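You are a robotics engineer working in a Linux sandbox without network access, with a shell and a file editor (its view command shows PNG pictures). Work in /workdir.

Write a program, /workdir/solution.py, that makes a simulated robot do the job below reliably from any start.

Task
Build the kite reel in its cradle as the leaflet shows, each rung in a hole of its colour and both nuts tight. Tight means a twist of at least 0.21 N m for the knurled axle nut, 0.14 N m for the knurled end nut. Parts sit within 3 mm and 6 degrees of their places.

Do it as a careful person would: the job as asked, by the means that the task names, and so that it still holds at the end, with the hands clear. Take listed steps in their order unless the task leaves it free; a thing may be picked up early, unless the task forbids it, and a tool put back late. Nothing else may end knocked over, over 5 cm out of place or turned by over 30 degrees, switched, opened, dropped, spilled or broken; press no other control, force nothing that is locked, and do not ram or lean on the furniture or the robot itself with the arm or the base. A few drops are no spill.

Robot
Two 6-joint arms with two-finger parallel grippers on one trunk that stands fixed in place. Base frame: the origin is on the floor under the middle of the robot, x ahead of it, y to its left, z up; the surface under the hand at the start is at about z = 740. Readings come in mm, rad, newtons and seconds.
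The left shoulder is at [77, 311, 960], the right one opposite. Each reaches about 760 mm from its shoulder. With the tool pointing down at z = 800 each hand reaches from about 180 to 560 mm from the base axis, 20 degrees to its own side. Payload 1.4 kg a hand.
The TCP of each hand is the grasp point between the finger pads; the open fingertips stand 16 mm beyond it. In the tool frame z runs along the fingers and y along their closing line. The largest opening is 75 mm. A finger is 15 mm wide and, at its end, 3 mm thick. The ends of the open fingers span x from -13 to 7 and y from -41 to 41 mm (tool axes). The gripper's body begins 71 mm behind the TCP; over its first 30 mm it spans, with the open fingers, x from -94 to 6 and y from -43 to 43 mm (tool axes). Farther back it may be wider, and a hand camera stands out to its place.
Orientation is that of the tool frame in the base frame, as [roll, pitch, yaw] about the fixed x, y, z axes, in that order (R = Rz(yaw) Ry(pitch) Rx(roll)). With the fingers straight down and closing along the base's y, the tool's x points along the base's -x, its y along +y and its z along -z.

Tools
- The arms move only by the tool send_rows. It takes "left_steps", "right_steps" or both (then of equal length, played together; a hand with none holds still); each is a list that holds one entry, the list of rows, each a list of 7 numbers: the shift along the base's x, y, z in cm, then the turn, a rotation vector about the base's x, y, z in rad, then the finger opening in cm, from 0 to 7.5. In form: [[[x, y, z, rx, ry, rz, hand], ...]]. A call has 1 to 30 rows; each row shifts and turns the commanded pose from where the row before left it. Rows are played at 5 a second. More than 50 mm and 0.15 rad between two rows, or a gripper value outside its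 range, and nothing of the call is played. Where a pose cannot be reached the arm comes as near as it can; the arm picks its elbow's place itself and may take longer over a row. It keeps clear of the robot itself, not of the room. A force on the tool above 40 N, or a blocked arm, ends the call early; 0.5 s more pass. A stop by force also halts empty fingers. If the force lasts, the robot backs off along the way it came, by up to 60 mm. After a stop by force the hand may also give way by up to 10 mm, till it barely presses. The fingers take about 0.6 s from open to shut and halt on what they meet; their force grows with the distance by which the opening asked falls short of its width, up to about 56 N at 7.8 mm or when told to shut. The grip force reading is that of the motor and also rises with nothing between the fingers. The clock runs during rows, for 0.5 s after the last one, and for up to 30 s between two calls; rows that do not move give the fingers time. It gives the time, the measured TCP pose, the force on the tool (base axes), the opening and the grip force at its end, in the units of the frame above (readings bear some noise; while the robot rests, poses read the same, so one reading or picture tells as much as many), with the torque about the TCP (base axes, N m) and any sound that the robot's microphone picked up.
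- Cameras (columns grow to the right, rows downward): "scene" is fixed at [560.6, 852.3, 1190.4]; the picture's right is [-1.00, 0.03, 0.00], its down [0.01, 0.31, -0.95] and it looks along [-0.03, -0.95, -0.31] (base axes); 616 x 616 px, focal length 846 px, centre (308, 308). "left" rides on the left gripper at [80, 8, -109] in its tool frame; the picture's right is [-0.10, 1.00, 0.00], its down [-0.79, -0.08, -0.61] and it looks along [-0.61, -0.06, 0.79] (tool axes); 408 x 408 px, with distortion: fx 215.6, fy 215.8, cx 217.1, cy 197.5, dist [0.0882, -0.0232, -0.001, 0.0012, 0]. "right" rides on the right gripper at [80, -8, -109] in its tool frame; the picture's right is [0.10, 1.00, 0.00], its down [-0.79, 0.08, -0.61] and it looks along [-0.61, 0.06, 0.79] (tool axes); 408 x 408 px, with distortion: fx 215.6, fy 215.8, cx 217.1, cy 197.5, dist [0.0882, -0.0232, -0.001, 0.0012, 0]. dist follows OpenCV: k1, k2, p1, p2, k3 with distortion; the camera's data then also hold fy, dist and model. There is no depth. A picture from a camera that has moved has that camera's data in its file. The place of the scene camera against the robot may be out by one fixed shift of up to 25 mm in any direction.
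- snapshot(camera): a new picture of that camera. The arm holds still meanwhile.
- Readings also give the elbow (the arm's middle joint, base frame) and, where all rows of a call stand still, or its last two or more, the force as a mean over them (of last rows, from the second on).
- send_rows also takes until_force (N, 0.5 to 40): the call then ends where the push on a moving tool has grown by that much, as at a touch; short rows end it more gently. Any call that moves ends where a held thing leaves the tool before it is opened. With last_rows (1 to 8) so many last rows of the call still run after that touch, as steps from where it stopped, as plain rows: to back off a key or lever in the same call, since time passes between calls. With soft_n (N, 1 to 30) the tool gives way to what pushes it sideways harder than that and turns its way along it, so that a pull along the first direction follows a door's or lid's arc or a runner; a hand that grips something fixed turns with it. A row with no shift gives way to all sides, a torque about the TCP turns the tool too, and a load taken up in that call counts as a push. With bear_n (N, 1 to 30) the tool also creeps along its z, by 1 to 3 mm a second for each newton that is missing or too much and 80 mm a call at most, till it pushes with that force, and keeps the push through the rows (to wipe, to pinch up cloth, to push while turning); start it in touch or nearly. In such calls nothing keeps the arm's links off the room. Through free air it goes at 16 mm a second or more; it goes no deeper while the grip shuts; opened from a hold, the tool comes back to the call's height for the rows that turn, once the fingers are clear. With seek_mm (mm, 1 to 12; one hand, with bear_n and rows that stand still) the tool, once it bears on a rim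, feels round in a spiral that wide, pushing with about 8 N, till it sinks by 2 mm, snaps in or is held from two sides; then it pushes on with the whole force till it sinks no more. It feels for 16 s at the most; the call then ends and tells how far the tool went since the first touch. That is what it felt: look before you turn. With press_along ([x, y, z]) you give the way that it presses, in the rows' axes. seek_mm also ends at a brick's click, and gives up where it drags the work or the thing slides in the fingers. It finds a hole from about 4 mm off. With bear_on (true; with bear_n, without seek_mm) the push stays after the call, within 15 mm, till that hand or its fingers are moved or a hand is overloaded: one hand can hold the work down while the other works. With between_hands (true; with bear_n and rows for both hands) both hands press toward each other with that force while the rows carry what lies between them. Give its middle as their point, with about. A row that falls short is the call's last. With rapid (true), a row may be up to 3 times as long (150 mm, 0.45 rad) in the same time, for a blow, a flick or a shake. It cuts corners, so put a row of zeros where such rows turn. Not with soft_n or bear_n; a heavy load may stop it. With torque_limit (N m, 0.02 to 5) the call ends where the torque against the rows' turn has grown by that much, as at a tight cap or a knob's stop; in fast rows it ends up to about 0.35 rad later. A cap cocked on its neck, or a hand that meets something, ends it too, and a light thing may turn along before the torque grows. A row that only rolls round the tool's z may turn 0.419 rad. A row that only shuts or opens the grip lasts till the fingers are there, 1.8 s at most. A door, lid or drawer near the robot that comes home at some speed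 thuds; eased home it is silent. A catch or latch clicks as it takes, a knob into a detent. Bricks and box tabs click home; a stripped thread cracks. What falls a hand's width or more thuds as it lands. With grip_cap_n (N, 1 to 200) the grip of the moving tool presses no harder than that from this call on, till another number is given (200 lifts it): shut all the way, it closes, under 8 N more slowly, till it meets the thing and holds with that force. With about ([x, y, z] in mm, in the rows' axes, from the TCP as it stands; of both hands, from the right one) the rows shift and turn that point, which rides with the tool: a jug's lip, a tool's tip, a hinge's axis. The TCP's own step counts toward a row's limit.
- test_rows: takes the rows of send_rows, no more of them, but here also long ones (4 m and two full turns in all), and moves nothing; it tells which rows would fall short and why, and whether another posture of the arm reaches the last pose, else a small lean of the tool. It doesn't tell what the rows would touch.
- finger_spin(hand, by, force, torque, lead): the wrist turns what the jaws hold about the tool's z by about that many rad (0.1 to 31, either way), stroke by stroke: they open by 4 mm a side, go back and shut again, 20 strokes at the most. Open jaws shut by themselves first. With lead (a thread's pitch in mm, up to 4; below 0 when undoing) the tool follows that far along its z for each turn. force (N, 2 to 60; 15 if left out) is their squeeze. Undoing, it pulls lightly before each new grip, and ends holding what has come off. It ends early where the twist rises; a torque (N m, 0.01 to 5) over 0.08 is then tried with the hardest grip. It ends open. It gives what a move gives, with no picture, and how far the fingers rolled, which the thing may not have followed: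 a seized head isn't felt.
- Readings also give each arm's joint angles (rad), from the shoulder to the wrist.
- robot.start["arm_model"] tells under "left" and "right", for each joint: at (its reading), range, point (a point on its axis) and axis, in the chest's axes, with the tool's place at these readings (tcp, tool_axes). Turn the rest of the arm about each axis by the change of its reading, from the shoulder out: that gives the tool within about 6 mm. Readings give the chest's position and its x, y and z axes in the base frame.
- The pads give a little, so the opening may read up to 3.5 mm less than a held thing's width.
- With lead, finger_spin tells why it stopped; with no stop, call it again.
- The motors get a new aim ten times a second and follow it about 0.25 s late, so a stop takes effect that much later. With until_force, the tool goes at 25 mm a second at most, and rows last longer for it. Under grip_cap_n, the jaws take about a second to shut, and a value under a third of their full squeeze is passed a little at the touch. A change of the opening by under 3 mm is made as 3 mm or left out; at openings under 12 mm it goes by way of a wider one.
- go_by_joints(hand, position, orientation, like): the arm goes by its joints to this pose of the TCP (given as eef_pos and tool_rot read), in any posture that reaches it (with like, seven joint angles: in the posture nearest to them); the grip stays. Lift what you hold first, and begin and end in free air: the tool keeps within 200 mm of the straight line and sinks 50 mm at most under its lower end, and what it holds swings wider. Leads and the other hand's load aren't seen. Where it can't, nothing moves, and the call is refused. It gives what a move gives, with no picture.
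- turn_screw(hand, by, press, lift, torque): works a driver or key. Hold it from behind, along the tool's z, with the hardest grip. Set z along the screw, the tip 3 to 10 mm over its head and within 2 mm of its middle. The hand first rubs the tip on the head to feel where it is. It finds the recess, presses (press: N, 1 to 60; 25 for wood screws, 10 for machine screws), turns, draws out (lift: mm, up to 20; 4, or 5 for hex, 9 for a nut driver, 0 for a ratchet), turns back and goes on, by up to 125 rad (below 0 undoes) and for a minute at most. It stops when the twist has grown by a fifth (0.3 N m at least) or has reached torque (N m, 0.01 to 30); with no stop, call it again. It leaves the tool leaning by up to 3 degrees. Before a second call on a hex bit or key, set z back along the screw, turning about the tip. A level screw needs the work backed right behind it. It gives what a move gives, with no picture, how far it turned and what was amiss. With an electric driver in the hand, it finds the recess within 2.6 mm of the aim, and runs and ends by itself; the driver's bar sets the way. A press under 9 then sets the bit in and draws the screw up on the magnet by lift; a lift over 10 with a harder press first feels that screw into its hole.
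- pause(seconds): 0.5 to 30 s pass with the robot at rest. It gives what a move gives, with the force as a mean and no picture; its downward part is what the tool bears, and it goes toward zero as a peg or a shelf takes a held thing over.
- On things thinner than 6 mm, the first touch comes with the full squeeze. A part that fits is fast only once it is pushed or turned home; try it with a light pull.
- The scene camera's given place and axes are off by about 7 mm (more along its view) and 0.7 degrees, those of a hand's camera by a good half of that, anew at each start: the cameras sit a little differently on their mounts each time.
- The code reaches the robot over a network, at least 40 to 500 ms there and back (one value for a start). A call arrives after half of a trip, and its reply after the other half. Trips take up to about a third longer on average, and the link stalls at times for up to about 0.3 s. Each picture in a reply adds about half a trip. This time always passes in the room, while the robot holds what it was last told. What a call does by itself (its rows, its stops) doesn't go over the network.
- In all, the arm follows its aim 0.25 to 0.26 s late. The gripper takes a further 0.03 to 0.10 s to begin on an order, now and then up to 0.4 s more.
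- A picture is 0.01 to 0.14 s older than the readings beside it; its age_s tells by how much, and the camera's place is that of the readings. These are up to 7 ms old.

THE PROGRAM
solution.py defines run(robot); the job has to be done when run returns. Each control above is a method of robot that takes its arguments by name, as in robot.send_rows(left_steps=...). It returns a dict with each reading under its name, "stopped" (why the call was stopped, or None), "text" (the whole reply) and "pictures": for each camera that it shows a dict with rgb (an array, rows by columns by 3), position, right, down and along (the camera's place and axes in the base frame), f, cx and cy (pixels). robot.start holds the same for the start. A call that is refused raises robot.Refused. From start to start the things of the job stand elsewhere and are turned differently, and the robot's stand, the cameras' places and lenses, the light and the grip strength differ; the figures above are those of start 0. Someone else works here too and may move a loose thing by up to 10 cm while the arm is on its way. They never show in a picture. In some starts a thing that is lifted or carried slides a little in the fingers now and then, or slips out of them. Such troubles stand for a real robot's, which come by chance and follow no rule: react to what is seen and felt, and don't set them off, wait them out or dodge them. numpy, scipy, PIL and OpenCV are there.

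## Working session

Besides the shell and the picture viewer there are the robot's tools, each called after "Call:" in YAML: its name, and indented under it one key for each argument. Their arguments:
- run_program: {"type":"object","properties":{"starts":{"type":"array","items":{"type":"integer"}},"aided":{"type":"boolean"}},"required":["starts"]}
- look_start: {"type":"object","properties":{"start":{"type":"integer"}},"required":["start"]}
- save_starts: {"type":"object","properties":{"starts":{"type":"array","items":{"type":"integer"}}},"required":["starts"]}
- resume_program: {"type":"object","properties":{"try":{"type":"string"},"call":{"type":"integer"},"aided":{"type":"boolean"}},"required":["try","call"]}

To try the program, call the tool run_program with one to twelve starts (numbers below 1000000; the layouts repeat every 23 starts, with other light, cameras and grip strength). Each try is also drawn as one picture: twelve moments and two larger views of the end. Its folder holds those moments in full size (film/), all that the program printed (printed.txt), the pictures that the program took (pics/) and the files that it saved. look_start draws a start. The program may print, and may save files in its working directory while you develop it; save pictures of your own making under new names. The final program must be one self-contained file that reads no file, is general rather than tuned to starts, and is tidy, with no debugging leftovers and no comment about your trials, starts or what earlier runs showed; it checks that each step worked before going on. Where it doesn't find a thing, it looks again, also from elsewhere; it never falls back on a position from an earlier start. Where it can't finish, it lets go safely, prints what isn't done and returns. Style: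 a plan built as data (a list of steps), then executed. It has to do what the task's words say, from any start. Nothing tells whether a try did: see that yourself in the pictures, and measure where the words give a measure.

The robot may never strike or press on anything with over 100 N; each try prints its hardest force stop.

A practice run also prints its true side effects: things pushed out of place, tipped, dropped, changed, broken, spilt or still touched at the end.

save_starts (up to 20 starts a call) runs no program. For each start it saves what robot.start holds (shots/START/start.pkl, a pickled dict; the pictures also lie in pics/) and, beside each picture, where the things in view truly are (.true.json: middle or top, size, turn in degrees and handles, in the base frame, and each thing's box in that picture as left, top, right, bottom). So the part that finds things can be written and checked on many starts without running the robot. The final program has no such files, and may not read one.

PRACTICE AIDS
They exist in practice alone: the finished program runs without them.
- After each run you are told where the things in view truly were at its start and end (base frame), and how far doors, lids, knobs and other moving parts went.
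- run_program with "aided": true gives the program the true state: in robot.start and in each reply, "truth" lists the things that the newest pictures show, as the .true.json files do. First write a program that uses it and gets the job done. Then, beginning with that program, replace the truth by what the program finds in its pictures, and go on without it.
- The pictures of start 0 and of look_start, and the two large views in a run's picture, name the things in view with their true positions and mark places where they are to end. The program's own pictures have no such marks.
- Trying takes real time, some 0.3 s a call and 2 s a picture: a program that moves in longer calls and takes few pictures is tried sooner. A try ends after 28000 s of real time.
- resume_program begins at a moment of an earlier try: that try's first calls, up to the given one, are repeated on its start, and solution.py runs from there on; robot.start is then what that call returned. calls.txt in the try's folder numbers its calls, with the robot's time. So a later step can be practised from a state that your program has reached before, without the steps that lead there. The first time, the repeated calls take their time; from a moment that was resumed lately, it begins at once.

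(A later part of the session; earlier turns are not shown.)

```bash
cd /workdir && cat src/75_handling.py
```

```text
# ----------------------------------------------------------------------------
# Taking parts and putting them in
# ----------------------------------------------------------------------------
CLEAR_OF_ENTRY = 7.0
HOME = 1.1
# Ways in which a part may have slipped in the fingers: along the tool's x and z, and round the closing line.
SLIPS = [(0, 0, 0), (5, 3, 0), (-5, -3, 0), (9, 6, 0), (-10, -7, 0), (-3, 5, 0),
         *((x, z, swing) for x, z in ((0, 0), (4, 2.5)) for swing in (14, -14, 28, -28))]


def go_to(shop, arm, tool, without=None):
    q, possible = arm.model.solve(tool, spare=0.0)
    if not possible:
        raise Trouble(f"the {arm.hand} arm cannot reach that far")
    arm.travel(q, shop.cloud(arm, without))


def recheck(shop, part, views, spread, anchored=True):
    """Corrects a part's pose by new views; false if it doesn't show there."""
    subject = Subject(part.kind.drums, part.pose, spread, shop.screens(part), (9,))
    fit_poses(views, [subject], anchored)
    there = agreement(subject) > 0.25
    part.pose = subject.pose if there else part.pose
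    return there


def follow(shop, part, tool, views):
    """The tool's pose, shifted as far as the views correct the part's; None if they don't show it."""
    before, upright = place(part.pose), tilt_of(part.pose) < 0.1
    spread = leeway(2.5, 2.0, 0.5, 1.0 * (part.kind is CHEEK) + 1e-3) if upright else leeway(2.5, 2.5, 5)
    if not recheck(shop, part, views, spread):
        return None
    return shift(place(part.pose) - before) @ tool


def hover_over(shop, arm, part, tool):
    """Brings the hand near a part and looks; returns the view and the tool's corrected pose.

    A part that doesn't show to an empty hand is lost, unless other views have found it there again since."""
    shop.park(shop.other(arm))
    go_to(shop, arm, drawn(tool, *HOVER), part)
    view = arm.look()
    seen = follow(shop, part, tool, [view])
    if seen is None and not arm.load and not any(norm(spot - place(part.pose)) < 4 for spot in shop.unseen):
        shop.unseen.append(place(part.pose))
        raise Lost(f"the {part.kind.name} is no longer where it was")
    return view, tool if seen is None else seen


def squared(grasp):
    """The grasp that a part comes to when flat pads close on it."""
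    swing = nudge(np.r_[0, 0, 0, np.cross(grasp[:3, 2], unit(grasp[:3, 2] * [1, 0, 1]))])
    return shift(place(grasp)) @ swing @ shift(-place(grasp)) @ grasp


def close_on(shop, choice, first, tool, fussy):
    """Brings the fingers from above round a part, looking again, and shuts them. A thin or lying part is pinched on its bed."""
    arm, part, kind = choice.arm, choice.part, choice.part.kind
    for _ in range(3):
        reached = arm.model.solve(way_in(tool), spare=1.0)[1].all()
        if fussy and (not reached or norm(rotation_between(tool, part.pose @ choice.grip)) > rad(9)):
            raise Unhandy(f"the grip does not suit the {kind.name} as it lies")
        arm.sync()
        arm.slide(drawn(tool, 0, 8))
        arm.settle(tool, step=6, within=1.2)
        seen = follow(shop, part, tool, [arm.look(), first])
        tool = tool if seen is None else seen
        if seen is None or norm((place(arm.tool) - place(tool)) * [1, 1, 0.7]) < 2.0:
            break
    if kind.thin and not release_height(kind, choice.grip) or kind in RUNGS.values() and on_its_side(part.pose):
        arm.slide(drawn(arm.aimed, 0, -3.5), hold=1)
    arm.set_fingers(0, grip_cap_n=kind.squeeze)
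    if not -4.0 < arm.gap - kind.width < 3.0:
        raise Lost(f"the fingers did not close on the {kind.name}")
    if fussy and over(arm.tool, tool) > 3.5 + kind.height / 12:
        raise Unhandy(f"the fingers closed too high on the {kind.name}")


def take(shop, choice):
    """Grips a part and lifts it. A grip that turns out poor is given up, unless it is tried again for want of a better."""
    arm, part, planned = choice.arm, choice.part, choice.part.pose @ choice.grip
    arm.set_fingers(choice.opening)
    first, tool = hover_over(shop, arm, part, planned)
    shop.tried.append(planned)
    try:
        close_on(shop, choice, first, tool, fussy=repeats(shop, planned) == 1)
    except Trouble:
        bedded(part)
        arm.set_fingers(choice.opening)
        arm.slide(drawn(tool, *HOVER), hold=1)
        raise
    part.pose = part.pose @ turn(X, np.pi * (choice.grip[2, 0] > 0))
    grasp = inverse(arm.tool) @ part.pose
    arm.load, arm.grasp = part, grasp if part.kind.thin else squared(grasp)
    arm.grasp[1, 3] = 0.0
    arm.slide(drawn(arm.aimed, 0, 32), step=7)


def drag(shop, way):
    """Pulls a flat part along, under the shut fingertips or with the foot of the load."""
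    arm, part = way.arm, way.part
    arm.set_fingers(0)
    tools = hover_over(shop, arm, part, way.tools[0])[1] @ inverse(way.tools[0]) @ way.tools
    arm.settle(drawn(tools[0], 0, 20 if arm.load else 6), within=1.5, tries=2 if arm.load else 3)
    part.pose = shift(way.pull) @ part.pose
    poses = [arm.aimed, *drawn(tools, 0, 0 if arm.load else -9)]
    arm.play(arm.model.solve(np.vstack([line(a, b, 7) for a, b in zip(poses, poses[1:])]))[0], hold=1)
    arm.slide(drawn(arm.aimed, 0, 35), hold=1)


def watch(shop, arm, mark):
    """Brings the other arm's camera to see the load and the mark under it, across this arm's line of sight."""
    watcher, kind = shop.other(arm), arm.load.kind
    skin = kind.skin[kind.skin[:, 2] < 25 - kind.height / 2]
    rim = skin[norm(skin[:, :2], axis=1) > 0.55 * min(kind.drums[0].radius, 16)]
    rim = carry(arm.tool @ arm.grasp, rim[::1 + len(rim) // 25])
    below = mark + circle(6, count=6)
    middle = (mark + place(arm.tool @ arm.grasp)) / 2
    watcher.set_fingers(0)
    q = watcher.viewpoints(middle + np.r_[np.eye(3), -np.eye(3)] * max(35, kind.radius), (160, 340),
                           rad([-22 if kind.thin else 10, 48 if kind is CHEEK else 35]), watcher.bearing(mark) + rad([-70, 70]), roll=0.3, count=9000)
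    eyes = place(watcher.model.tool(q) @ watcher.model.mount)
    screens = [solid.at(arm.tool) for solid in hand_solids(arm.hand, arm.gap)] + shop.screens()[:-1]
    screens = [solid for solid in screens if solid.distance(mark) < 150]
    seen = [1 - np.mean([np.any([solid.hides(eyes, point, 1.0) for solid in screens], 0) for point in points], 0) for points in (rim, below)]
    rays, own = unit((eyes - mark) * [1, 1, 0]), unit((place(arm.tool @ arm.model.mount) - mark) * [1, 1, 0])
    merit = seen[0] * (seen[1] + 0.1) * np.abs(np.cross(rays, own)[:, 2]) / norm(eyes - mark, axis=1)
    merit *= np.minimum(unit(eyes - mark)[:, 2], 0.55) if kind is CHEEK else 1
    cloud = shop.cloud(watcher)
    for batch in np.array_split(q[np.argsort(-merit)], len(q) // 100 + 1) if len(q) else ():
        free = batch[watcher.clearance(batch, cloud) > 27]
        if len(free):
            return watcher.travel(free[0], cloud)
    raise Trouble(f"the {watcher.hand} camera finds no place to watch from")


def seated(arm, seat):
    """The tool's pose, near its present one, that stands the load upright on the seat."""
    kind, held = arm.load.kind, arm.tool @ arm.grasp
    swing = np.cross(held[:3, 2], [0, 0, 1])
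    swing = unit(swing) * max(tilt_of(held) - rad(1.2), 0)
    swing[2] = ((yaw_of(seat) - yaw_of(held) + np.pi / 8) % (np.pi / 4) - np.pi / 8) * (kind is CHEEK)
    tool, foot = nudge(np.r_[0, 0, 0, swing]) @ arm.tool, shift(0, 0, -kind.height / 2)
    return shift(place(seat @ foot) - place(tool @ arm.grasp @ foot)) @ tool


def pad_axes(arm):
    """In the load's frame, the turn about its axis that brings its y onto the fingers' closing line."""
    return turn(Z, np.arctan2(-arm.grasp[1, 0], arm.grasp[1, 1]))


def play_in_hand(arm):
    """A gripped part may slide along the pads and swing about their closing line, but hardly across them."""
    return np.kron(np.eye(2), pad_axes(arm)[:3, :3]) @ np.diag([2.5, 0.35, 2.0, *rad([1.2, 3, 2 * (arm.load.kind is CHEEK) + 1e-3])])


def locate_load(shop, arm, seat, views):
    """Corrects the grasp by what the views show of the load; returns the seat's pose as they see it."""
    kind, middle, fits = arm.load.kind, place(arm.grasp), []
    screens = views[0].own_hand + (shop.screens() if seat.marks is RINGS else [])
    for x, z, swing in SLIPS:
        grasp = shift(middle * [1, 0, 1] + [x, 0, z]) @ turn(Y, rad(swing)) @ shift(-middle) @ arm.grasp
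        held = Subject(kind.drums, arm.tool @ grasp, play_in_hand(arm), screens, (0 if kind.thin else 9, 9))
        marks = Subject(seat.marks, shop.disc, leeway(2.5, 1.0, 0.1, 2) if seat.marks is RINGS else leeway(3, 0.5, 0.1), screens, (9,))
        fit_poses(views, [held, marks])
        fits.append((agreement(held), held.pose, marks.pose))
        if fits[0][0] > (0.68 if kind.thin else 0.52):
            break
    score, held, reel = max(fits, key=lambda fit: fit[0] + 0.1 * (fit is fits[0]))
    if score < 0.2:
        raise Trouble(f"the {kind.name} does not show in the fingers")
    arm.grasp = inverse(arm.tool) @ held
    return reel @ inverse(shop.disc) @ seat.pose


def line_up(shop, arm, seat, offset):
    """Hovers the load over its entry as both cameras see it; returns the seat's pose as they see it."""
    for _ in range(4):
        pose = shift(offset) @ locate_load(shop, arm, seat, [arm.look(), shop.other(arm).look()])
        entry = drawn(seated(arm, pose), 0, seat.rise)
        if tilt_of(arm.tool @ arm.grasp) > rad(11):
            raise Trouble(f"the {arm.load.kind.name} has swung in the fingers")
        near = norm((place(entry) - place(arm.tool))[:2]) < 3 and norm(rotation_between(entry, arm.tool)) < rad(2.5)
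        arm.sync()
        arm.slide(drawn(entry, 0, CLEAR_OF_ENTRY + 3), step=6)
        arm.sync()
        arm.slide(drawn(entry, 0, CLEAR_OF_ENTRY - 3 * near), step=4, hold=1)
        if near:
            break
    arm.sync()
    return pose


def lower(arm, goal, snags):
    """Lowers the load toward the goal till it catches, gently past the snags; returns how far short it stays."""
    stops = np.r_[np.subtract(snags, 4), np.subtract(snags, 8), -3]
    while (left := over(arm.tool, goal)) > HOME:
        height = over(arm.aimed, goal)
        if left - height > (2.8 if np.abs(stops - height).min() < 3 else 4.5):
            break
        arm.slide(drawn(goal, 0, max(height - 16, -3, *stops[stops < height - 1.5])), step=6)
    return left


def stir(arm, size, press):
    """Presses the load down while circling it once and twisting it to and fro."""
    middle = drawn(arm.aimed, 0, over(arm.tool, arm.aimed) - press)
    axis, phase = shift(place(middle @ arm.grasp)), np.linspace(0, 2 * np.pi, 8)
    ring = shift(size * np.cos(phase), size * np.sin(phase), 0) @ axis @ turn(Z, rad(1.5 * size) * np.sin(phase)) @ inverse(axis)
    arm.play(arm.model.solve(np.vstack([ring @ middle, [middle]]))[0])
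    arm.slide(drawn(middle, 0, min(press - 2, over(arm.tool, middle))))


def work_in(arm, goal, snags):
    """Lowers the load and works it free where it catches; returns how far short of the goal it stays."""
    pin = arm.load.kind in RUNGS.values()
    left, sizes = lower(arm, goal, snags), [1.5] if pin else [1.5, 2.5]
    while left > HOME and sizes:
        size = sizes.pop(0)
        stir(arm, size, 4 + 2 * size * (left < snags[0] - 10))
        before, left = left, lower(arm, goal, snags)
        sizes = [1.5, 2.5] if left < before - 8 else sizes
    if pin and left > 2.5:
        arm.slide(drawn(arm.aimed, 0, over(arm.tool, arm.aimed) + 1.5))
        arm.feel_for_hole()
    return over(arm.tool, goal)


def is_home(shop, arm, seat, left, release):
    """Whether a load that stays that far short of its goal is in; the cameras judge where a catch feels much the same."""
    if seat.marks is AXLE or release > 0 or left > 8:
        return left <= (HOME if arm.load.kind is CHEEK else np.clip(seat.snags[-1] - release - 9, 3.5, 8))
    arm.slide(drawn(arm.aimed, 0, max(over(arm.tool, arm.aimed) - 0.5, 0)), hold=1)
    pose = locate_load(shop, arm, seat, [arm.look(), shop.other(arm).look()])
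    return over(arm.tool @ arm.grasp, pose) < min(3.2, 0.55 * seat.rise)


def let_go(arm, pose):
    """Opens the fingers on a part that rests at the pose, and draws them away."""
    part, arm.load = arm.load, None
    part.pose = pose
    arm.set_fingers(min(part.kind.width + 12, 75))
    arm.sync()
    arm.slide(drawn(arm.tool, *RETREAT), hold=1)
    return part


def insert(shop, arm, seat, tool):
    """Carries the load to its seat with the tool turned that way and works it in; returns its pose there."""
    kind = arm.load.kind
    hover = drawn(tool, 0, seat.rise + CLEAR_OF_ENTRY - release_height(kind, inverse(arm.grasp)))
    go_to(shop, arm, drawn(hover, 0, 10 if arm.model.solve(drawn(hover, 0, 10))[1] else 3))
    arm.slide(hover, step=4, hold=1)
    watch(shop, arm, place(seat.pose) + [0, 0, seat.rise - kind.height / 2])
    for offset in np.vstack([np.zeros((2, 3)), circle(1.3, count=3)]):
        pose = line_up(shop, arm, seat, offset)
        release = release_height(kind, inverse(arm.grasp))
        upright, snags = drawn(seated(arm, pose), 0, release), np.subtract(seat.snags, release)
        for aside, spin in zip([np.zeros(3), *circle(1.2, count=5)[[0, 2, 4, 1, 3]]], rad([0, 1.5, -1.5, 3, -3, 0])):
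            goal = shift(aside) @ pose @ turn(Z, spin) @ inverse(pose) @ upright
            left = work_in(arm, goal, snags)
            if is_home(shop, arm, seat, left, release):
                return seat.pose @ turn(Z, rotation_between(seat.pose, pose)[2])
            if left > snags[0] - 16:
                break
            arm.slide(drawn(goal, 0, left + 9), step=5)
        arm.slide(drawn(goal, 0, snags[0] + CLEAR_OF_ENTRY + 2), step=7, hold=1)
    raise Trouble(f"the {kind.name} does not go in")


def withdraw(arm, seat):
    """Draws a load that is on its way into the seat straight up and out."""
    away = place(arm.tool @ arm.grasp) - place(seat.pose)
    if norm(away[:2]) < 12 and away[2] < seat.rise + CLEAR_OF_ENTRY:
        arm.slide(drawn(arm.aimed, 0, seat.rise + CLEAR_OF_ENTRY + 2 - away[2]), step=7, hold=1)


def put(shop, arm, seat):
    """Puts the load in its seat and lets go. Where that fails, the hand comes again with another heading."""
    kind, steps = arm.load.kind, np.arange(len(HEADINGS))
    shunned = np.where(steps % (len(steps) // kind.turns) > 0, np.inf, 0)
    for _ in range(3):
        tools, cost = seating_costs(arm, kind, inverse(arm.grasp), seat, shop.cloud(arm))
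        best = (cost + shunned).argmin()
        if np.isinf(cost + shunned).all():
            break
        try:
            pose = insert(shop, arm, seat, tools[best])
        except Lost:
            raise
        except Trouble as trouble:
            print(f"Backing off, as {trouble}.")
        else:
            return let_go(arm, pose)
        withdraw(arm, seat)
        shop.park(shop.other(arm))
        shunned += np.maximum(20 - 3 * np.abs((steps - best + 36) % 72 - 36), 0)
    raise Trouble(f"the {kind.name} cannot be seated from this grip")


def sits(shop, part, views, sure=0.25):
    """Whether the views show the part upright at the height it should have. Notes how the reel has turned."""
    screens = shop.screens(part)
    seen = Subject(part.kind.drums, part.pose, leeway(1.5, 3, 2), screens)
    rings = Subject(RINGS, shop.disc, leeway(2, 1, 0.1, 2), screens)
    fit_poses(views, [seen, rings] if part.kind in RUNGS.values() else [seen], anchored=False)
    if part.kind in RUNGS.values() and agreement(rings) > 0.4:
        shop.disc = shop.disc @ turn(Z, rotation_between(shop.disc, rings.pose)[2])
    return agreement(seen) > sure and abs(over(seen.pose, part.pose)) < 3.5 and tilt_of(seen.pose) < rad(7)


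def centre_on(shop, arm, nut, stroke):
    """Brings the open fingers round a nut on the axle and finds its middle from both ends of the stroke."""
    middle, spread = len(stroke) // 2, leeway(3, 2.5, 0.3)
    go_to(shop, arm, drawn(nut.pose @ stroke[middle], *HOVER), nut)
    views = [arm.look()]
    if not recheck(shop, nut, views, spread):
        raise Lost(f"the {nut.kind.name} is not on the axle")
    arm.settle(nut.pose @ stroke[middle], step=8, within=1.5)
    for swing in (stroke[middle:], stroke[::-1]):
        arm.play(arm.model.solve(nut.pose @ swing[1:])[0], hold=1)
        views.append(arm.look())
    recheck(shop, nut, views, spread, anchored=False)
    nut.pose = shift(place(nut.pose)) @ turn(Z, yaw_of(nut.pose))
    arm.settle(nut.pose @ stroke[0], step=4, within=1.0, tries=2)


def wring(arm, nut, stroke, thread, firm):
    """Grips a nut anew and turns it, quickly over the whole stroke or firmly and slowly; true if it resists."""
    way = arm.model.solve(nut.pose @ stroke)[0]
    back = way[np.abs(way - arm.aim).sum(1).argmin()::-1]
    arm.play([arm.aim, *back, way[0]], [nut.kind.width + 11] * (len(back) + 1) + [0], grip_cap_n=thread.squeeze * (1 if firm else 0.66))
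    if abs(arm.gap - nut.kind.width) > 4:
        raise Lost(f"the fingers did not close on the {nut.kind.name}")
    angles = STROKE_STEP * (np.arange(1, 21) / 4 if firm else np.arange(1, len(stroke)))
    sunk = np.minimum(thread.pitch * angles / (2 * np.pi), max(nut.pose[2, 3] - DISC_TOP - thread.height, 0))
    tools = shift(0, 0, -sunk) @ nut.pose @ turn(Z, -angles) @ stroke[0]
    nut.pose = shift(0, 0, -sunk[-1]) @ nut.pose
    try:
        arm.play(arm.model.solve(tools)[0], torque_limit=thread.twist * (1 if firm else 0.72))
    except Stopped as stop:
        return "torque" in str(stop)
    return False


def tighten(shop, nut, thread):
    """Turns a nut down its thread till it resists three strokes in a row, the last two with the full twist."""
    floor = DISC_TOP + thread.height
    arm, stroke = choose_strokes(shop, nut, max(nut.pose[2, 3] - floor, 0))
    if arm is None:
        raise Trouble(f"no arm can turn the {nut.kind.name}")
    arm.set_fingers(nut.kind.width + 11)
    centre_on(shop, arm, nut, stroke)
    turns = (1.2 * max(nut.pose[2, 3] - floor, 0) + 1.5) / thread.pitch
    resisted, strokes_left = 0, 2 * np.pi * turns / (STROKE_STEP * (len(stroke) - 1))
    try:
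        while resisted < 3 and strokes_left > -4:
            firm = resisted > 0 or strokes_left <= 0
            resisted = resisted + 1 if wring(arm, nut, stroke, thread, firm) else 0
            strokes_left -= (resisted == 0) * (0.4 if firm else 1)
    finally:
        arm.set_fingers(nut.kind.width + 11)
        arm.sync()
        arm.slide(drawn(arm.tool, *HOVER), hold=1)
    nut.pose[2, 3] = floor
    return resisted == 3 and sits(shop, nut, [arm.look()])


def bare_spots(shop, arm, radius, reach):
    """Bare spots of the bench for a part of that radius, the near and roomy ones within reach first, all some way apart."""
    spots, room = GRID[::3, ::3].reshape(-1, 3) * [1, 1, 0] + [0, 0, BENCH], shop.bench.room(shop.standing())[::3, ::3].ravel()
    out = norm((spots - place(arm.model.base))[:, :2], axis=1)
    remote = norm(spots - place(arm.tool), axis=1) + 3 * np.maximum(radius + 35 - room, 0) + 3 * np.maximum(out - reach, 0)
    remote[(room < radius + 8) | (norm((spots - place(shop.disc))[:, :2], axis=1) > 400)] = np.inf
    while np.isfinite(remote.min()):
        spot = spots[remote.argmin()]
        yield spot
        remote[norm(spots - spot, axis=1) < 30] = np.inf


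def set_down(shop, arm, suits=None):
    """Puts the load back, or else on a bare spot that suits.

    A rung, or a part that lay on its side, is laid across the arm's line, as only so can a hand take it and stand it up."""
    part, kind, cloud = arm.load, arm.load.kind, shop.cloud(arm)
    lay = kind in RUNGS.values() or on_its_side(part.pose)
    stance = turn(Y, np.pi / 2 * lay) @ inverse(pad_axes(arm))
    grip, middle = stance @ inverse(arm.grasp), lowest(kind, stance)
    drop = max(0, 2.5 - middle - carry(grip, np.vstack([s.corners for s in arm.solids()[:2]]))[:, 2].min())
    bare = bare_spots(shop, arm, max(kind.radius, lay * kind.height / 2), 430 if lay else 620)
    spots = ((spot + [0, 0, middle], drop) for spot in islice(bare, 25))
    if suits is None and not lay and tilt_of(part.pose) < 0.1:
        spots = chain([(place(part.pose), 1.0)], spots)
    for spot, drop in spots:
        tools = shift(spot + [0, 0, drop]) @ HEADINGS @ grip
        cost = strain(arm, way_down(tools, 10), cloud, kind.width + 12)
        cost += 40 * lay * (turn(Z, -arm.bearing(spot)) @ HEADINGS)[:, 0, 0] ** 2
        tool, pose = tools[cost.argmin()], shift(spot) @ HEADINGS[cost.argmin()] @ stance
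        if np.isfinite(cost.min()) and (suits is None or suits(pose)):
            go_to(shop, arm, drawn(tool, 0, 20))
            arm.settle(drawn(tool, 0, 10))
            lower(arm, tool, [4])
            return bedded(let_go(arm, pose))
    raise Trouble(f"there is no room to set the {kind.name} down")


def pull_near(shop, part, will_do):
    """Pulls a flat part toward a pose that will do; false if there is no way. A nut is raked, as it tips under the fingertips."""
    rake, before = None if part.kind.thin else choose_rake(shop, part, will_do), part.pose
    if rake:
        take(shop, rake)
    for _ in range(4):
        way = choose_drag(shop, part, [rake.arm] if rake else shop.arms, will_do)
        if way is None:
            break
        drag(shop, way)
        shop.find_again(part)
        if will_do(part.pose):
            break
    if rake:
        shop.find_again(set_down(shop, rake.arm))
    return bool(rake) or part.pose is not before


def bring_near(shop, part, suits):
    """Carries a part to a pose that suits, if there is a way; a flat one that no hand can lift is pulled nearer first."""
    def will_do(pose):
        return handy(shop, part.kind, None, pose) or suits(pose)

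    for _ in range(4):
        if part.kind.height >= 20 or choose(shop, [part]) or suits(part.pose) or not pull_near(shop, part, will_do):
            break
    choice = None if suits(part.pose) else choose(shop, [part])
    if choice:
        take(shop, choice)
        shop.find_again(set_down(shop, choice.arm, suits))
```

Call:
run_program:
  starts: [173,174,175,176,177,179,180,181,182,183,184,185]

```text
start 173: the program ran to its end; ended at 1712 s after 765 calls; force stops 0; side effects: none; picture: runs/037_start173/film.png
truly, at the start (base frame, mm): red rung middle [467.0, 317.0, 782.0], turned -100.0 degrees; green rung middle [459.0, 276.0, 782.0], turned -100.0 degrees; red rung middle [445.0, 193.0, 782.0], turned -100.0 degrees; green rung middle [500.0, 226.0, 782.0], turned -100.0 degrees; red rung middle [507.0, 268.0, 782.0], turned -100.0 degrees; green rung middle [452.0, 234.0, 782.0], turned -100.0 degrees; red rung middle [492.0, 185.0, 782.0], turned -100.0 degrees; green rung middle [514.0, 309.0, 782.0], turned -100.0 degrees; top cheek middle [681.0, -274.0, 752.0], turned 158.0 degrees; hub tube middle [572.0, 163.0, 765.0], turned 4.0 degrees; steel washer middle [436.0, -127.0, 757.0], turned -68.0 degrees; finger guard middle [661.0, 187.0, 757.0], turned -93.0 degrees; rubber sleeve middle [582.0, 306.0, 775.0], turned -32.0 degrees; nylon washer middle [472.0, -220.0, 757.0], turned -68.0 degrees; knurled axle nut middle [392.0, -12.0, 747.0], turned 11.0 degrees; knurled end nut middle [455.0, 84.0, 749.0], turned -37.0 degrees
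truly, at the end (base frame, mm): red rung middle [572.0, 52.0, 817.0], turned -133.0 degrees; green rung middle [609.0, 36.0, 817.0], turned -146.0 degrees; red rung middle [623.0, -1.0, 817.0], turned -174.0 degrees; red rung middle [519.0, 1.0, 817.0], turned -133.0 degrees; green rung middle [535.0, 38.0, 817.0], turned -128.0 degrees; top cheek middle [571.0, 0.0, 853.0], turned 178.0 degrees; hub tube middle [571.0, 0.0, 817.0], turned -15.0 degrees; steel washer middle [435.0, -78.0, 742.0], turned -94.0 degrees; finger guard middle [570.0, 0.0, 885.0], turned -148.0 degrees; rubber sleeve middle [570.0, 0.0, 923.0], turned -142.0 degrees; nylon washer middle [571.0, 0.0, 960.0], turned -35.0 degrees; knurled axle nut middle [571.0, 0.0, 876.0], turned 7.0 degrees; knurled end nut middle [571.0, 0.0, 973.0], turned -36.0 degrees; end cap middle [462.0, 414.0, 759.0], turned -90.0 degrees; spacer tube middle [518.0, 414.0, 778.0], turned -90.0 degrees; spacer tube middle [518.0, 458.0, 778.0], turned -90.0 degrees
Looking for it, as the steel washer slipped out of the fingers.
Could not fit the end nut yet: the grip does not suit the end nut as it lies.
The reel is built.

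start 174: the program ran to its end; ended at 1443 s after 707 calls; force stops 0; side effects: none; picture: runs/037_start174/film.png
truly, at the start (base frame, mm): red rung middle [477.0, 322.0, 782.0], turned -86.0 degrees; green rung middle [479.0, 280.0, 782.0], turned -86.0 degrees; red rung middle [484.0, 196.0, 782.0], turned -86.0 degrees; green rung middle [530.0, 241.0, 782.0], turned -86.0 degrees; red rung middle [527.0, 283.0, 782.0], turned -86.0 degrees; green rung middle [482.0, 238.0, 782.0], turned -86.0 degrees; red rung middle [532.0, 199.0, 782.0], turned -86.0 degrees; green rung middle [525.0, 325.0, 782.0], turned -86.0 degrees; top cheek middle [684.0, -212.0, 752.0], turned -150.0 degrees; hub tube middle [725.0, 129.0, 765.0], turned -41.0 degrees; steel washer middle [514.0, -166.0, 757.0], turned -98.0 degrees; finger guard middle [647.0, 202.0, 757.0], turned -96.0 degrees; rubber sleeve middle [737.0, 77.0, 775.0], turned 53.0 degrees; nylon washer middle [501.0, -265.0, 757.0], turned -98.0 degrees; knurled axle nut middle [421.0, -36.0, 747.0], turned 168.0 degrees; knurled end nut middle [389.0, -163.0, 749.0], turned 75.0 degrees
truly, at the end (base frame, mm): red rung middle [572.0, 52.0, 817.0], turned -117.0 degrees; green rung middle [609.0, 36.0, 817.0], turned -142.0 degrees; red rung middle [623.0, -1.0, 817.0], turned -65.0 degrees; green rung middle [535.0, 38.0, 817.0], turned -122.0 degrees; red rung middle [519.0, 2.0, 817.0], turned -107.0 degrees; green rung middle [606.0, -38.0, 817.0], turned -97.0 degrees; red rung middle [569.0, -52.0, 817.0], turned -116.0 degrees; green rung middle [533.0, -35.0, 817.0], turned -127.0 degrees; top cheek middle [571.0, 0.0, 853.0], turned 178.0 degrees; hub tube middle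 [570.0, 0.0, 817.0], turned -74.0 degrees; steel washer middle [571.0, 0.0, 867.0], turned -96.0 degrees; finger guard middle [571.0, 0.0, 885.0], turned -152.0 degrees; rubber sleeve middle [571.0, 0.0, 923.0], turned 43.0 degrees; nylon washer middle [570.0, 0.0, 960.0], turned -55.0 degrees; knurled axle nut middle [571.0, 0.0, 876.0], turned 144.0 degrees; knurled end nut middle [571.0, 0.0, 973.0], turned 84.0 degrees
The reel is built.

start 175: the program ran to its end; ended at 1622 s after 744 calls; force stops 0; side effects: none; picture: runs/037_start175/film.png
truly, at the start (base frame, mm): red rung middle [474.0, 264.0, 782.0], turned -85.0 degrees; green rung middle [478.0, 222.0, 782.0], turned -85.0 degrees; red rung middle [485.0, 139.0, 782.0], turned -85.0 degrees; green rung middle [529.0, 185.0, 782.0], turned -85.0 degrees; red rung middle [525.0, 227.0, 782.0], turned -85.0 degrees; green rung middle [481.0, 181.0, 782.0], turned -85.0 degrees; red rung middle [533.0, 143.0, 782.0], turned -85.0 degrees; green rung middle [521.0, 269.0, 782.0], turned -85.0 degrees; top cheek middle [695.0, -236.0, 752.0], turned 178.0 degrees; hub tube middle [663.0, 344.0, 765.0], turned 169.0 degrees; steel washer middle [483.0, -121.0, 757.0], turned -80.0 degrees; finger guard middle [771.0, 157.0, 757.0], turned -63.0 degrees; rubber sleeve middle [745.0, -107.0, 775.0], turned 46.0 degrees; nylon washer middle [500.0, -219.0, 757.0], turned -80.0 degrees; knurled axle nut middle [595.0, -119.0, 747.0], turned -16.0 degrees; knurled end nut middle [540.0, -293.0, 755.0], turned -89.0 degrees
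truly, at the end (base frame, mm): red rung middle [673.0, -1.0, 817.0], turned -137.0 degrees; green rung middle [659.0, 36.0, 817.0], turned -128.0 degrees; red rung middle [619.0, -51.0, 817.0], turned -110.0 degrees; green rung middle [585.0, 38.0, 817.0], turned -107.0 degrees; red rung middle [622.0, 53.0, 817.0], turned -112.0 degrees; green rung middle [656.0, -37.0, 817.0], turned -54.0 degrees; red rung middle [569.0, 2.0, 817.0], turned -104.0 degrees; green rung middle [583.0, -35.0, 817.0], turned -112.0 degrees; top cheek middle [621.0, 1.0, 853.0], turned 178.0 degrees; hub tube middle [620.0, 1.0, 817.0], turned 83.0 degrees; steel washer middle [621.0, 1.0, 867.0], turned -74.0 degrees; finger guard middle [620.0, 1.0, 885.0], turned -85.0 degrees; rubber sleeve middle [621.0, 1.0, 923.0], turned 55.0 degrees; nylon washer middle [621.0, 1.0, 960.0], turned -48.0 degrees; knurled axle nut middle [621.0, 1.0, 876.0], turned -82.0 degrees; knurled end nut middle [621.0, 1.0, 973.0], turned -5.0 degrees
The reel is built.

start 176: the program ran to its end; ended at 1667 s after 743 calls; force stops 0; side effects: none; picture: runs/037_start176/film.png
truly, at the start (base frame, mm): red rung middle [530.0, 299.0, 782.0], turned -106.0 degrees; green rung middle [519.0, 259.0, 782.0], turned -106.0 degrees; red rung middle [496.0, 178.0, 782.0], turned -106.0 degrees; green rung middle [553.0, 205.0, 782.0], turned -106.0 degrees; red rung middle [565.0, 245.0, 782.0], turned -106.0 degrees; green rung middle [507.0, 218.0, 782.0], turned -106.0 degrees; red rung middle [542.0, 165.0, 782.0], turned -106.0 degrees; green rung middle [576.0, 286.0, 782.0], turned -106.0 degrees; top cheek middle [757.0, -238.0, 752.0], turned 107.0 degrees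; hub tube middle [432.0, 203.0, 765.0], turned -116.0 degrees; steel washer middle [512.0, -134.0, 757.0], turned -103.0 degrees; finger guard middle [667.0, 156.0, 757.0], turned -92.0 degrees; rubber sleeve middle [663.0, 337.0, 775.0], turned 23.0 degrees; nylon washer middle [489.0, -231.0, 757.0], turned -103.0 degrees; knurled axle nut middle [449.0, -5.0, 747.0], turned -131.0 degrees; knurled end nut middle [606.0, -215.0, 749.0], turned -30.0 degrees
truly, at the end (base frame, mm): red rung middle [621.0, 52.0, 817.0], turned -125.0 degrees; green rung middle [658.0, 36.0, 817.0], turned -155.0 degrees; red rung middle [672.0, -1.0, 817.0], turned -95.0 degrees; green rung middle [583.0, -36.0, 817.0], turned -117.0 degrees; red rung middle [568.0, 2.0, 817.0], turned -138.0 degrees; green rung middle [656.0, -37.0, 817.0], turned -105.0 degrees; red rung middle [619.0, -52.0, 817.0], turned -137.0 degrees; green rung middle [584.0, 38.0, 817.0], turned -131.0 degrees; top cheek middle [620.0, 0.0, 853.0], turned 134.0 degrees; hub tube middle [620.0, 0.0, 817.0], turned -144.0 degrees; steel washer middle [620.0, 0.0, 867.0], turned -92.0 degrees; finger guard middle [620.0, 1.0, 885.0], turned -137.0 degrees; rubber sleeve middle [620.0, 0.0, 923.0], turned -31.0 degrees; nylon washer middle [620.0, 0.0, 960.0], turned -77.0 degrees; knurled axle nut middle [620.0, 0.0, 876.0], turned -157.0 degrees; knurled end nut middle [620.0, 0.0, 973.0], turned -45.0 degrees
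The reel is built.

start 177: the program ran to its end; ended at 1449 s after 701 calls; force stops 0; side effects: none; picture: runs/037_start177/film.png
truly, at the start (base frame, mm): red rung middle [490.0, 360.0, 782.0], turned -90.0 degrees; green rung middle [490.0, 318.0, 782.0], turned -90.0 degrees; red rung middle [490.0, 234.0, 782.0], turned -90.0 degrees; green rung middle [538.0, 276.0, 782.0], turned -90.0 degrees; red rung middle [538.0, 318.0, 782.0], turned -90.0 degrees; green rung middle [490.0, 276.0, 782.0], turned -90.0 degrees; red rung middle [538.0, 234.0, 782.0], turned -90.0 degrees; green rung middle [538.0, 360.0, 782.0], turned -90.0 degrees; top cheek middle [680.0, -191.0, 752.0], turned -101.0 degrees; hub tube middle [727.0, 159.0, 765.0], turned -44.0 degrees; steel washer middle [513.0, -97.0, 757.0], turned -85.0 degrees; finger guard middle [626.0, 216.0, 757.0], turned -93.0 degrees; rubber sleeve middle [425.0, 318.0, 775.0], turned -87.0 degrees; nylon washer middle [521.0, -197.0, 757.0], turned -85.0 degrees; knurled axle nut middle [405.0, 26.0, 747.0], turned 62.0 degrees; knurled end nut middle [417.0, -163.0, 749.0], turned -81.0 degrees
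truly, at the end (base frame, mm): green rung middle [608.0, 87.0, 817.0], turned -157.0 degrees; green rung middle [533.0, 14.0, 817.0], turned -117.0 degrees; red rung middle [518.0, 52.0, 817.0], turned -103.0 degrees; red rung middle [571.0, 103.0, 817.0], turned -112.0 degrees; green rung middle [534.0, 88.0, 817.0], turned -132.0 degrees; top cheek middle [570.0, 51.0, 853.0], turned -91.0 degrees; hub tube middle [570.0, 51.0, 817.0], turned -75.0 degrees; steel washer middle [570.0, 51.0, 867.0], turned -57.0 degrees; finger guard middle [571.0, 51.0, 885.0], turned -131.0 degrees; rubber sleeve middle [571.0, 51.0, 923.0], turned -109.0 degrees; nylon washer middle [570.0, 51.0, 960.0], turned -46.0 degrees; knurled axle nut middle [570.0, 51.0, 876.0], turned 56.0 degrees; knurled end nut middle [570.0, 51.0, 973.0], turned -40.0 degrees; end cap middle [462.0, 464.0, 759.0], turned -90.0 degrees; end cap middle [462.0, 508.0, 759.0], turned -90.0 degrees; spacer tube middle [518.0, 464.0, 778.0], turned -90.0 degrees
The reel is built.

start 179: the program ran to its end; ended at 1260 s after 601 calls; force stops 1, the hardest at 40 N; side effects: cr guard is still touched; picture: runs/037_start179/film.png
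truly, at the start (base frame, mm): red rung middle [498.0, 180.0, 782.0], turned -105.0 degrees; green rung middle [487.0, 139.0, 782.0], turned -105.0 degrees; red rung middle [465.0, 58.0, 782.0], turned -105.0 degrees; green rung middle [522.0, 86.0, 782.0], turned -105.0 degrees; red rung middle [533.0, 127.0, 782.0], turned -105.0 degrees; green rung middle [476.0, 99.0, 782.0], turned -105.0 degrees; red rung middle [511.0, 46.0, 782.0], turned -105.0 degrees; green rung middle [544.0, 167.0, 782.0], turned -105.0 degrees; top cheek middle [700.0, -305.0, 752.0], turned -90.0 degrees; hub tube middle [762.0, 197.0, 765.0], turned 26.0 degrees; steel washer middle [470.0, -157.0, 757.0], turned -89.0 degrees; finger guard middle [679.0, 62.0, 757.0], turned -89.0 degrees; rubber sleeve middle [622.0, 239.0, 775.0], turned -16.0 degrees; nylon washer middle [473.0, -257.0, 757.0], turned -89.0 degrees; knurled axle nut middle [430.0, -19.0, 747.0], turned 5.0 degrees; knurled end nut middle [546.0, -247.0, 749.0], turned 125.0 degrees
truly, at the end (base frame, mm): red rung middle [621.0, -48.0, 817.0], turned -159.0 degrees; green rung middle [658.0, -63.0, 817.0], turned -142.0 degrees; red rung middle [672.0, -100.0, 817.0], turned -79.0 degrees; green rung middle [583.0, -136.0, 817.0], turned -134.0 degrees; red rung middle [568.0, -99.0, 817.0], turned -123.0 degrees; green rung middle [657.0, -137.0, 817.0], turned -105.0 degrees; red rung middle [620.0, -152.0, 817.0], turned -133.0 degrees; green rung middle [584.0, -63.0, 817.0], turned -122.0 degrees; top cheek middle [620.0, -100.0, 853.0], turned -91.0 degrees; hub tube middle [621.0, -99.0, 817.0], turned -15.0 degrees; steel washer middle [620.0, -100.0, 867.0], turned -89.0 degrees; finger guard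 middle [620.0, -99.0, 963.0], turned -34.0 degrees; rubber sleeve middle [622.0, 239.0, 775.0], turned -16.0 degrees; nylon washer middle [473.0, -257.0, 757.0], turned -89.0 degrees; knurled axle nut middle [620.0, -100.0, 876.0], turned -28.0 degrees; knurled end nut middle [546.0, -247.0, 749.0], turned 125.0 degrees
Looking for it, as the finger guard slipped out of the fingers.
Could not fit the finger guard yet: the finger guard does not sit in its place.
Backing off, as the left arm was stopped in row 5 (left hand): the force on the tool passed its limit at 40 N (the readings are from after the stop).
Could not fit the finger guard yet: the left arm cannot reach that far.
Could not fit the finger guard yet: there is no room to set the finger guard down.
Could not fit the finger guard yet: there is no room to set the finger guard down.
Could not fit the finger guard yet: there is no room to set the finger guard down.
Could not fit the finger guard yet: there is no room to set the finger guard down.
Could not fit the finger guard yet: there is no room to set the finger guard down.
Stopped: 7 tries to fit the finger guard failed. Not done: fit the finger guard; fit the rubber sleeve; fit the nylon washer; fit the end nut; tighten the end nut.

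start 180: the program ran to its end; ended at 1602 s after 723 calls; force stops 0; side effects: none; picture: runs/037_start180/film.png
truly, at the start (base frame, mm): red rung middle [487.0, 327.0, 782.0], turned -113.0 degrees; green rung middle [471.0, 288.0, 782.0], turned -113.0 degrees; red rung middle [438.0, 211.0, 782.0], turned -113.0 degrees; green rung middle [499.0, 231.0, 782.0], turned -113.0 degrees; red rung middle [515.0, 270.0, 782.0], turned -113.0 degrees; green rung middle [454.0, 250.0, 782.0], turned -113.0 degrees; red rung middle [482.0, 192.0, 782.0], turned -113.0 degrees; green rung middle [531.0, 308.0, 782.0], turned -113.0 degrees; top cheek middle [642.0, -232.0, 752.0], turned -19.0 degrees; hub tube middle [731.0, 274.0, 765.0], turned 22.0 degrees; steel washer middle [485.0, -145.0, 757.0], turned -90.0 degrees; finger guard middle [640.0, 166.0, 757.0], turned -86.0 degrees; rubber sleeve middle [698.0, 19.0, 775.0], turned -51.0 degrees; nylon washer middle [485.0, -245.0, 757.0], turned -90.0 degrees; knurled axle nut middle [438.0, -64.0, 747.0], turned -156.0 degrees; knurled end nut middle [438.0, -151.0, 754.0], turned -87.0 degrees
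truly, at the end (base frame, mm): red rung middle [569.0, -52.0, 817.0], turned -119.0 degrees; green rung middle [606.0, -38.0, 817.0], turned -129.0 degrees; red rung middle [623.0, -2.0, 817.0], turned -179.0 degrees; green rung middle [535.0, 38.0, 817.0], turned -133.0 degrees; red rung middle [519.0, 2.0, 817.0], turned -145.0 degrees; green rung middle [609.0, 35.0, 817.0], turned -153.0 degrees; red rung middle [573.0, 52.0, 817.0], turned -126.0 degrees; top cheek middle [571.0, 0.0, 853.0], turned -47.0 degrees; hub tube middle [571.0, -1.0, 817.0], turned 11.0 degrees; steel washer middle [571.0, 0.0, 867.0], turned -91.0 degrees; finger guard middle [570.0, 0.0, 885.0], turned -139.0 degrees; rubber sleeve middle [570.0, -1.0, 923.0], turned -18.0 degrees; nylon washer middle [570.0, 0.0, 960.0], turned -64.0 degrees; knurled axle nut middle [570.0, 0.0, 876.0], turned -174.0 degrees; knurled end nut middle [570.0, 0.0, 973.0], turned -19.0 degrees; end cap middle [462.0, 414.0, 759.0], turned -90.0 degrees
The reel is built.

start 181: the program ran to its end; ended at 1741 s after 804 calls; force stops 0; side effects: none; picture: runs/037_start181/film.png
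truly, at the start (base frame, mm): red rung middle [539.0, 275.0, 782.0], turned -96.0 degrees; green rung middle [534.0, 233.0, 782.0], turned -96.0 degrees; red rung middle [525.0, 150.0, 782.0], turned -96.0 degrees; green rung middle [577.0, 186.0, 782.0], turned -96.0 degrees; red rung middle [582.0, 228.0, 782.0], turned -96.0 degrees; green rung middle [530.0, 192.0, 782.0], turned -96.0 degrees; red rung middle [573.0, 145.0, 782.0], turned -96.0 degrees; green rung middle [587.0, 270.0, 782.0], turned -96.0 degrees; top cheek middle [680.0, -216.0, 752.0], turned 96.0 degrees; hub tube middle [669.0, 213.0, 765.0], turned -9.0 degrees; steel washer middle [544.0, -128.0, 757.0], turned -97.0 degrees; finger guard middle [795.0, 166.0, 757.0], turned -77.0 degrees; rubber sleeve middle [467.0, 165.0, 775.0], turned 2.0 degrees; nylon washer middle [533.0, -227.0, 757.0], turned -97.0 degrees; knurled axle nut middle [454.0, -242.0, 747.0], turned -65.0 degrees; knurled end nut middle [500.0, -304.0, 755.0], turned 80.0 degrees
truly, at the end (base frame, mm): green rung middle [657.0, -36.0, 817.0], turned -85.0 degrees; top cheek middle [620.0, 0.0, 853.0], turned 91.0 degrees; rubber sleeve middle [620.0, 1.0, 923.0], turned -10.0 degrees; nylon washer middle [620.0, 1.0, 960.0], turned -74.0 degrees; knurled end nut middle [620.0, 0.0, 973.0], turned -144.0 degrees; end cap middle [512.0, 414.0, 759.0], turned -90.0 degrees; end cap middle [512.0, 458.0, 759.0], turned -90.0 degrees; end cap middle [512.0, 502.0, 759.0], turned -90.0 degrees; end cap middle [512.0, 546.0, 759.0], turned -90.0 degrees; spacer tube middle [568.0, 458.0, 778.0], turned -90.0 degrees; parts board middle [540.0, 480.0, 752.0], turned -90.0 degrees; spacer tube middle [568.0,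 502.0, 778.0], turned -90.0 degrees; spacer tube middle [568.0, 546.0, 778.0], turned -90.0 degrees; nut board middle [535.0, -203.0, 747.0], turned -97.0 degrees
The reel is built.

start 182: the program ran to its end; ended at 1698 s after 733 calls; force stops 0; side effects: none; picture: runs/037_start182/film.png
truly, at the start (base frame, mm): red rung middle [496.0, 182.0, 782.0], turned -107.0 degrees; green rung middle [484.0, 142.0, 782.0], turned -107.0 degrees; red rung middle [460.0, 62.0, 782.0], turned -107.0 degrees; green rung middle [518.0, 88.0, 782.0], turned -107.0 degrees; red rung middle [530.0, 128.0, 782.0], turned -107.0 degrees; green rung middle [472.0, 102.0, 782.0], turned -107.0 degrees; red rung middle [506.0, 48.0, 782.0], turned -107.0 degrees; green rung middle [542.0, 169.0, 782.0], turned -107.0 degrees; top cheek middle [658.0, -314.0, 752.0], turned 96.0 degrees; hub tube middle [729.0, -115.0, 765.0], turned 173.0 degrees; steel washer middle [486.0, -257.0, 757.0], turned -92.0 degrees; finger guard middle [638.0, 67.0, 757.0], turned -92.0 degrees; rubber sleeve middle [725.0, 185.0, 775.0], turned -137.0 degrees; nylon washer middle [483.0, -357.0, 757.0], turned -92.0 degrees; knurled axle nut middle [423.0, -107.0, 747.0], turned 172.0 degrees; knurled end nut middle [541.0, -210.0, 749.0], turned -149.0 degrees
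truly, at the end (base frame, mm): red rung middle [571.0, -152.0, 817.0], turned -143.0 degrees; green rung middle [607.0, -63.0, 817.0], turned -144.0 degrees; red rung middle [622.0, -100.0, 817.0], turned -67.0 degrees; green rung middle [533.0, -64.0, 817.0], turned -115.0 degrees; red rung middle [518.0, -101.0, 817.0], turned -130.0 degrees; green rung middle [607.0, -137.0, 817.0], turned -101.0 degrees; red rung middle [570.0, -48.0, 817.0], turned -156.0 degrees; green rung middle [534.0, -137.0, 817.0], turned -125.0 degrees; top cheek middle [570.0, -100.0, 853.0], turned 90.0 degrees; hub tube middle [570.0, -100.0, 817.0], turned 156.0 degrees; steel washer middle [570.0, -100.0, 867.0], turned -80.0 degrees; finger guard middle [571.0, -100.0, 885.0], turned -91.0 degrees; rubber sleeve middle [570.0, -101.0, 923.0], turned -159.0 degrees; nylon washer middle [570.0, -101.0, 960.0], turned -78.0 degrees; knurled axle nut middle [570.0, -100.0, 876.0], turned 145.0 degrees; knurled end nut middle [570.0, -100.0, 973.0], turned 162.0 degrees
The reel is built.

start 183: the program ran to its end; ended at 1794 s after 765 calls; force stops 0; side effects: none; picture: runs/037_start183/film.png
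truly, at the start (base frame, mm): red rung middle [420.0, 329.0, 782.0], turned -84.0 degrees; green rung middle [424.0, 288.0, 782.0], turned -84.0 degrees; red rung middle [434.0, 204.0, 782.0], turned -84.0 degrees; green rung middle [477.0, 251.0, 782.0], turned -84.0 degrees; red rung middle [472.0, 293.0, 782.0], turned -84.0 degrees; green rung middle [429.0, 246.0, 782.0], turned -84.0 degrees; red rung middle [482.0, 210.0, 782.0], turned -84.0 degrees; green rung middle [467.0, 335.0, 782.0], turned -84.0 degrees; top cheek middle [690.0, -195.0, 752.0], turned -95.0 degrees; hub tube middle [730.0, 134.0, 765.0], turned 168.0 degrees; steel washer middle [500.0, -89.0, 757.0], turned -91.0 degrees; finger guard middle [623.0, 267.0, 757.0], turned -80.0 degrees; rubber sleeve middle [709.0, 337.0, 775.0], turned 8.0 degrees; nylon washer middle [499.0, -189.0, 757.0], turned -91.0 degrees; knurled axle nut middle [618.0, -76.0, 747.0], turned 98.0 degrees; knurled end nut middle [412.0, -196.0, 749.0], turned -91.0 degrees
truly, at the end (base frame, mm): red rung middle [623.0, 49.0, 817.0], turned -166.0 degrees; red rung middle [572.0, 103.0, 817.0], turned -95.0 degrees; green rung middle [533.0, 15.0, 817.0], turned -104.0 degrees; red rung middle [519.0, 52.0, 817.0], turned -109.0 degrees; green rung middle [606.0, 13.0, 817.0], turned -50.0 degrees; red rung middle [569.0, -1.0, 817.0], turned -106.0 degrees; green rung middle [535.0, 88.0, 817.0], turned -122.0 degrees; top cheek middle [571.0, 51.0, 853.0], turned -92.0 degrees; hub tube middle [571.0, 51.0, 817.0], turned 156.0 degrees; steel washer middle [571.0, 51.0, 867.0], turned -74.0 degrees; finger guard middle [571.0, 51.0, 885.0], turned -62.0 degrees; rubber sleeve middle [570.0, 51.0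, 923.0], turned -60.0 degrees; nylon washer middle [570.0, 51.0, 960.0], turned -76.0 degrees; knurled axle nut middle [571.0, 51.0, 876.0], turned 50.0 degrees; knurled end nut middle [571.0, 51.0, 973.0], turned -62.0 degrees; end cap middle [462.0, 464.0, 759.0], turned -90.0 degrees
Looking for it, as the top cheek slipped out of the fingers.
Could not fit the top cheek yet: the top cheek does not sit in its place.
Could not fit the top cheek yet: the top cheek slipped out of the fingers.
The reel is built.

start 184: the program ran to its end; ended at 1642 s after 765 calls; force stops 0; side effects: none; picture: runs/037_start184/film.png
truly, at the start (base frame, mm): red rung middle [578.0, 226.0, 782.0], turned -127.0 degrees; green rung middle [552.0, 193.0, 782.0], turned -127.0 degrees; red rung middle [502.0, 126.0, 782.0], turned -127.0 degrees; green rung middle [565.0, 130.0, 782.0], turned -127.0 degrees; red rung middle [591.0, 164.0, 782.0], turned -127.0 degrees; green rung middle [527.0, 159.0, 782.0], turned -127.0 degrees; red rung middle [540.0, 97.0, 782.0], turned -127.0 degrees; green rung middle [616.0, 197.0, 782.0], turned -127.0 degrees; top cheek middle [408.0, -342.0, 752.0], turned -118.0 degrees; hub tube middle [687.0, 111.0, 765.0], turned 105.0 degrees; steel washer middle [362.0, -144.0, 757.0], turned -139.0 degrees; finger guard middle [706.0, -87.0, 757.0], turned -150.0 degrees; rubber sleeve middle [543.0, -237.0, 775.0], turned 120.0 degrees; nylon washer middle [287.0, -209.0, 757.0], turned -139.0 degrees; knurled axle nut middle [414.0, 19.0, 747.0], turned -8.0 degrees; knurled end nut middle [426.0, -178.0, 749.0], turned -27.0 degrees
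truly, at the end (base frame, mm): red rung middle [471.0, -121.0, 817.0], turned -152.0 degrees; green rung middle [508.0, -137.0, 817.0], turned -151.0 degrees; red rung middle [547.0, -49.0, 817.0], turned -155.0 degrees; green rung middle [511.0, -33.0, 817.0], turned -170.0 degrees; red rung middle [473.0, -47.0, 817.0], turned -132.0 degrees; green rung middle [561.0, -87.0, 817.0], turned 171.0 degrees; red rung middle [545.0, -123.0, 817.0], turned -117.0 degrees; green rung middle [457.0, -84.0, 817.0], turned -155.0 degrees; top cheek middle [509.0, -85.0, 853.0], turned -92.0 degrees; hub tube middle [509.0, -85.0, 817.0], turned 132.0 degrees; steel washer middle [509.0, -85.0, 867.0], turned -126.0 degrees; finger guard middle [509.0, -85.0, 885.0], turned -154.0 degrees; rubber sleeve middle [509.0, -85.0, 923.0], turned 136.0 degrees; nylon washer middle [509.0, -85.0, 960.0], turned -74.0 degrees; knurled axle nut middle [509.0, -85.0, 876.0], turned -43.0 degrees; knurled end nut middle [509.0, -85.0, 973.0], turned -27.0 degrees
Could not fit the rubber sleeve yet: the rubber sleeve is no longer where it was.
The reel is built.

start 185: the program ran to its end; ended at 1612 s after 733 calls; force stops 0; side effects: none; picture: runs/037_start185/film.png
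truly, at the start (base frame, mm): red rung middle [487.0, 267.0, 782.0], turned -84.0 degrees; green rung middle [492.0, 225.0, 782.0], turned -84.0 degrees; red rung middle [501.0, 141.0, 782.0], turned -84.0 degrees; green rung middle [544.0, 188.0, 782.0], turned -84.0 degrees; red rung middle [539.0, 230.0, 782.0], turned -84.0 degrees; green rung middle [496.0, 183.0, 782.0], turned -84.0 degrees; red rung middle [548.0, 146.0, 782.0], turned -84.0 degrees; green rung middle [535.0, 272.0, 782.0], turned -84.0 degrees; top cheek middle [729.0, -206.0, 752.0], turned -176.0 degrees; hub tube middle [522.0, 349.0, 765.0], turned -115.0 degrees; steel washer middle [559.0, -148.0, 757.0], turned -106.0 degrees; finger guard middle [702.0, 149.0, 757.0], turned -79.0 degrees; rubber sleeve middle [622.0, 340.0, 775.0], turned 38.0 degrees; nylon washer middle [531.0, -244.0, 757.0], turned -106.0 degrees; knurled axle nut middle [741.0, -347.0, 747.0], turned -50.0 degrees; knurled end nut middle [452.0, -10.0, 749.0], turned -11.0 degrees
truly, at the end (base frame, mm): red rung middle [618.0, 52.0, 817.0], turned -102.0 degrees; green rung middle [655.0, 37.0, 817.0], turned -140.0 degrees; red rung middle [671.0, 1.0, 817.0], turned -59.0 degrees; green rung middle [583.0, -37.0, 817.0], turned -99.0 degrees; red rung middle [567.0, -1.0, 817.0], turned -111.0 degrees; green rung middle [582.0, 36.0, 817.0], turned -113.0 degrees; top cheek middle [619.0, 0.0, 853.0], turned -179.0 degrees; hub tube middle [619.0, 0.0, 817.0], turned 161.0 degrees; steel washer middle [619.0, 0.0, 867.0], turned -106.0 degrees; finger guard middle [619.0, 1.0, 885.0], turned -63.0 degrees; rubber sleeve middle [619.0, 1.0, 923.0], turned -4.0 degrees; nylon washer middle [619.0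, 1.0, 960.0], turned -75.0 degrees; knurled axle nut middle [619.0, 0.0, 876.0], turned -33.0 degrees; knurled end nut middle [619.0, 0.0, 973.0], turned -12.0 degrees; end cap middle [512.0, 414.0, 759.0], turned -90.0 degrees; end cap middle [512.0, 458.0, 759.0], turned -90.0 degrees
The reel is built.
```

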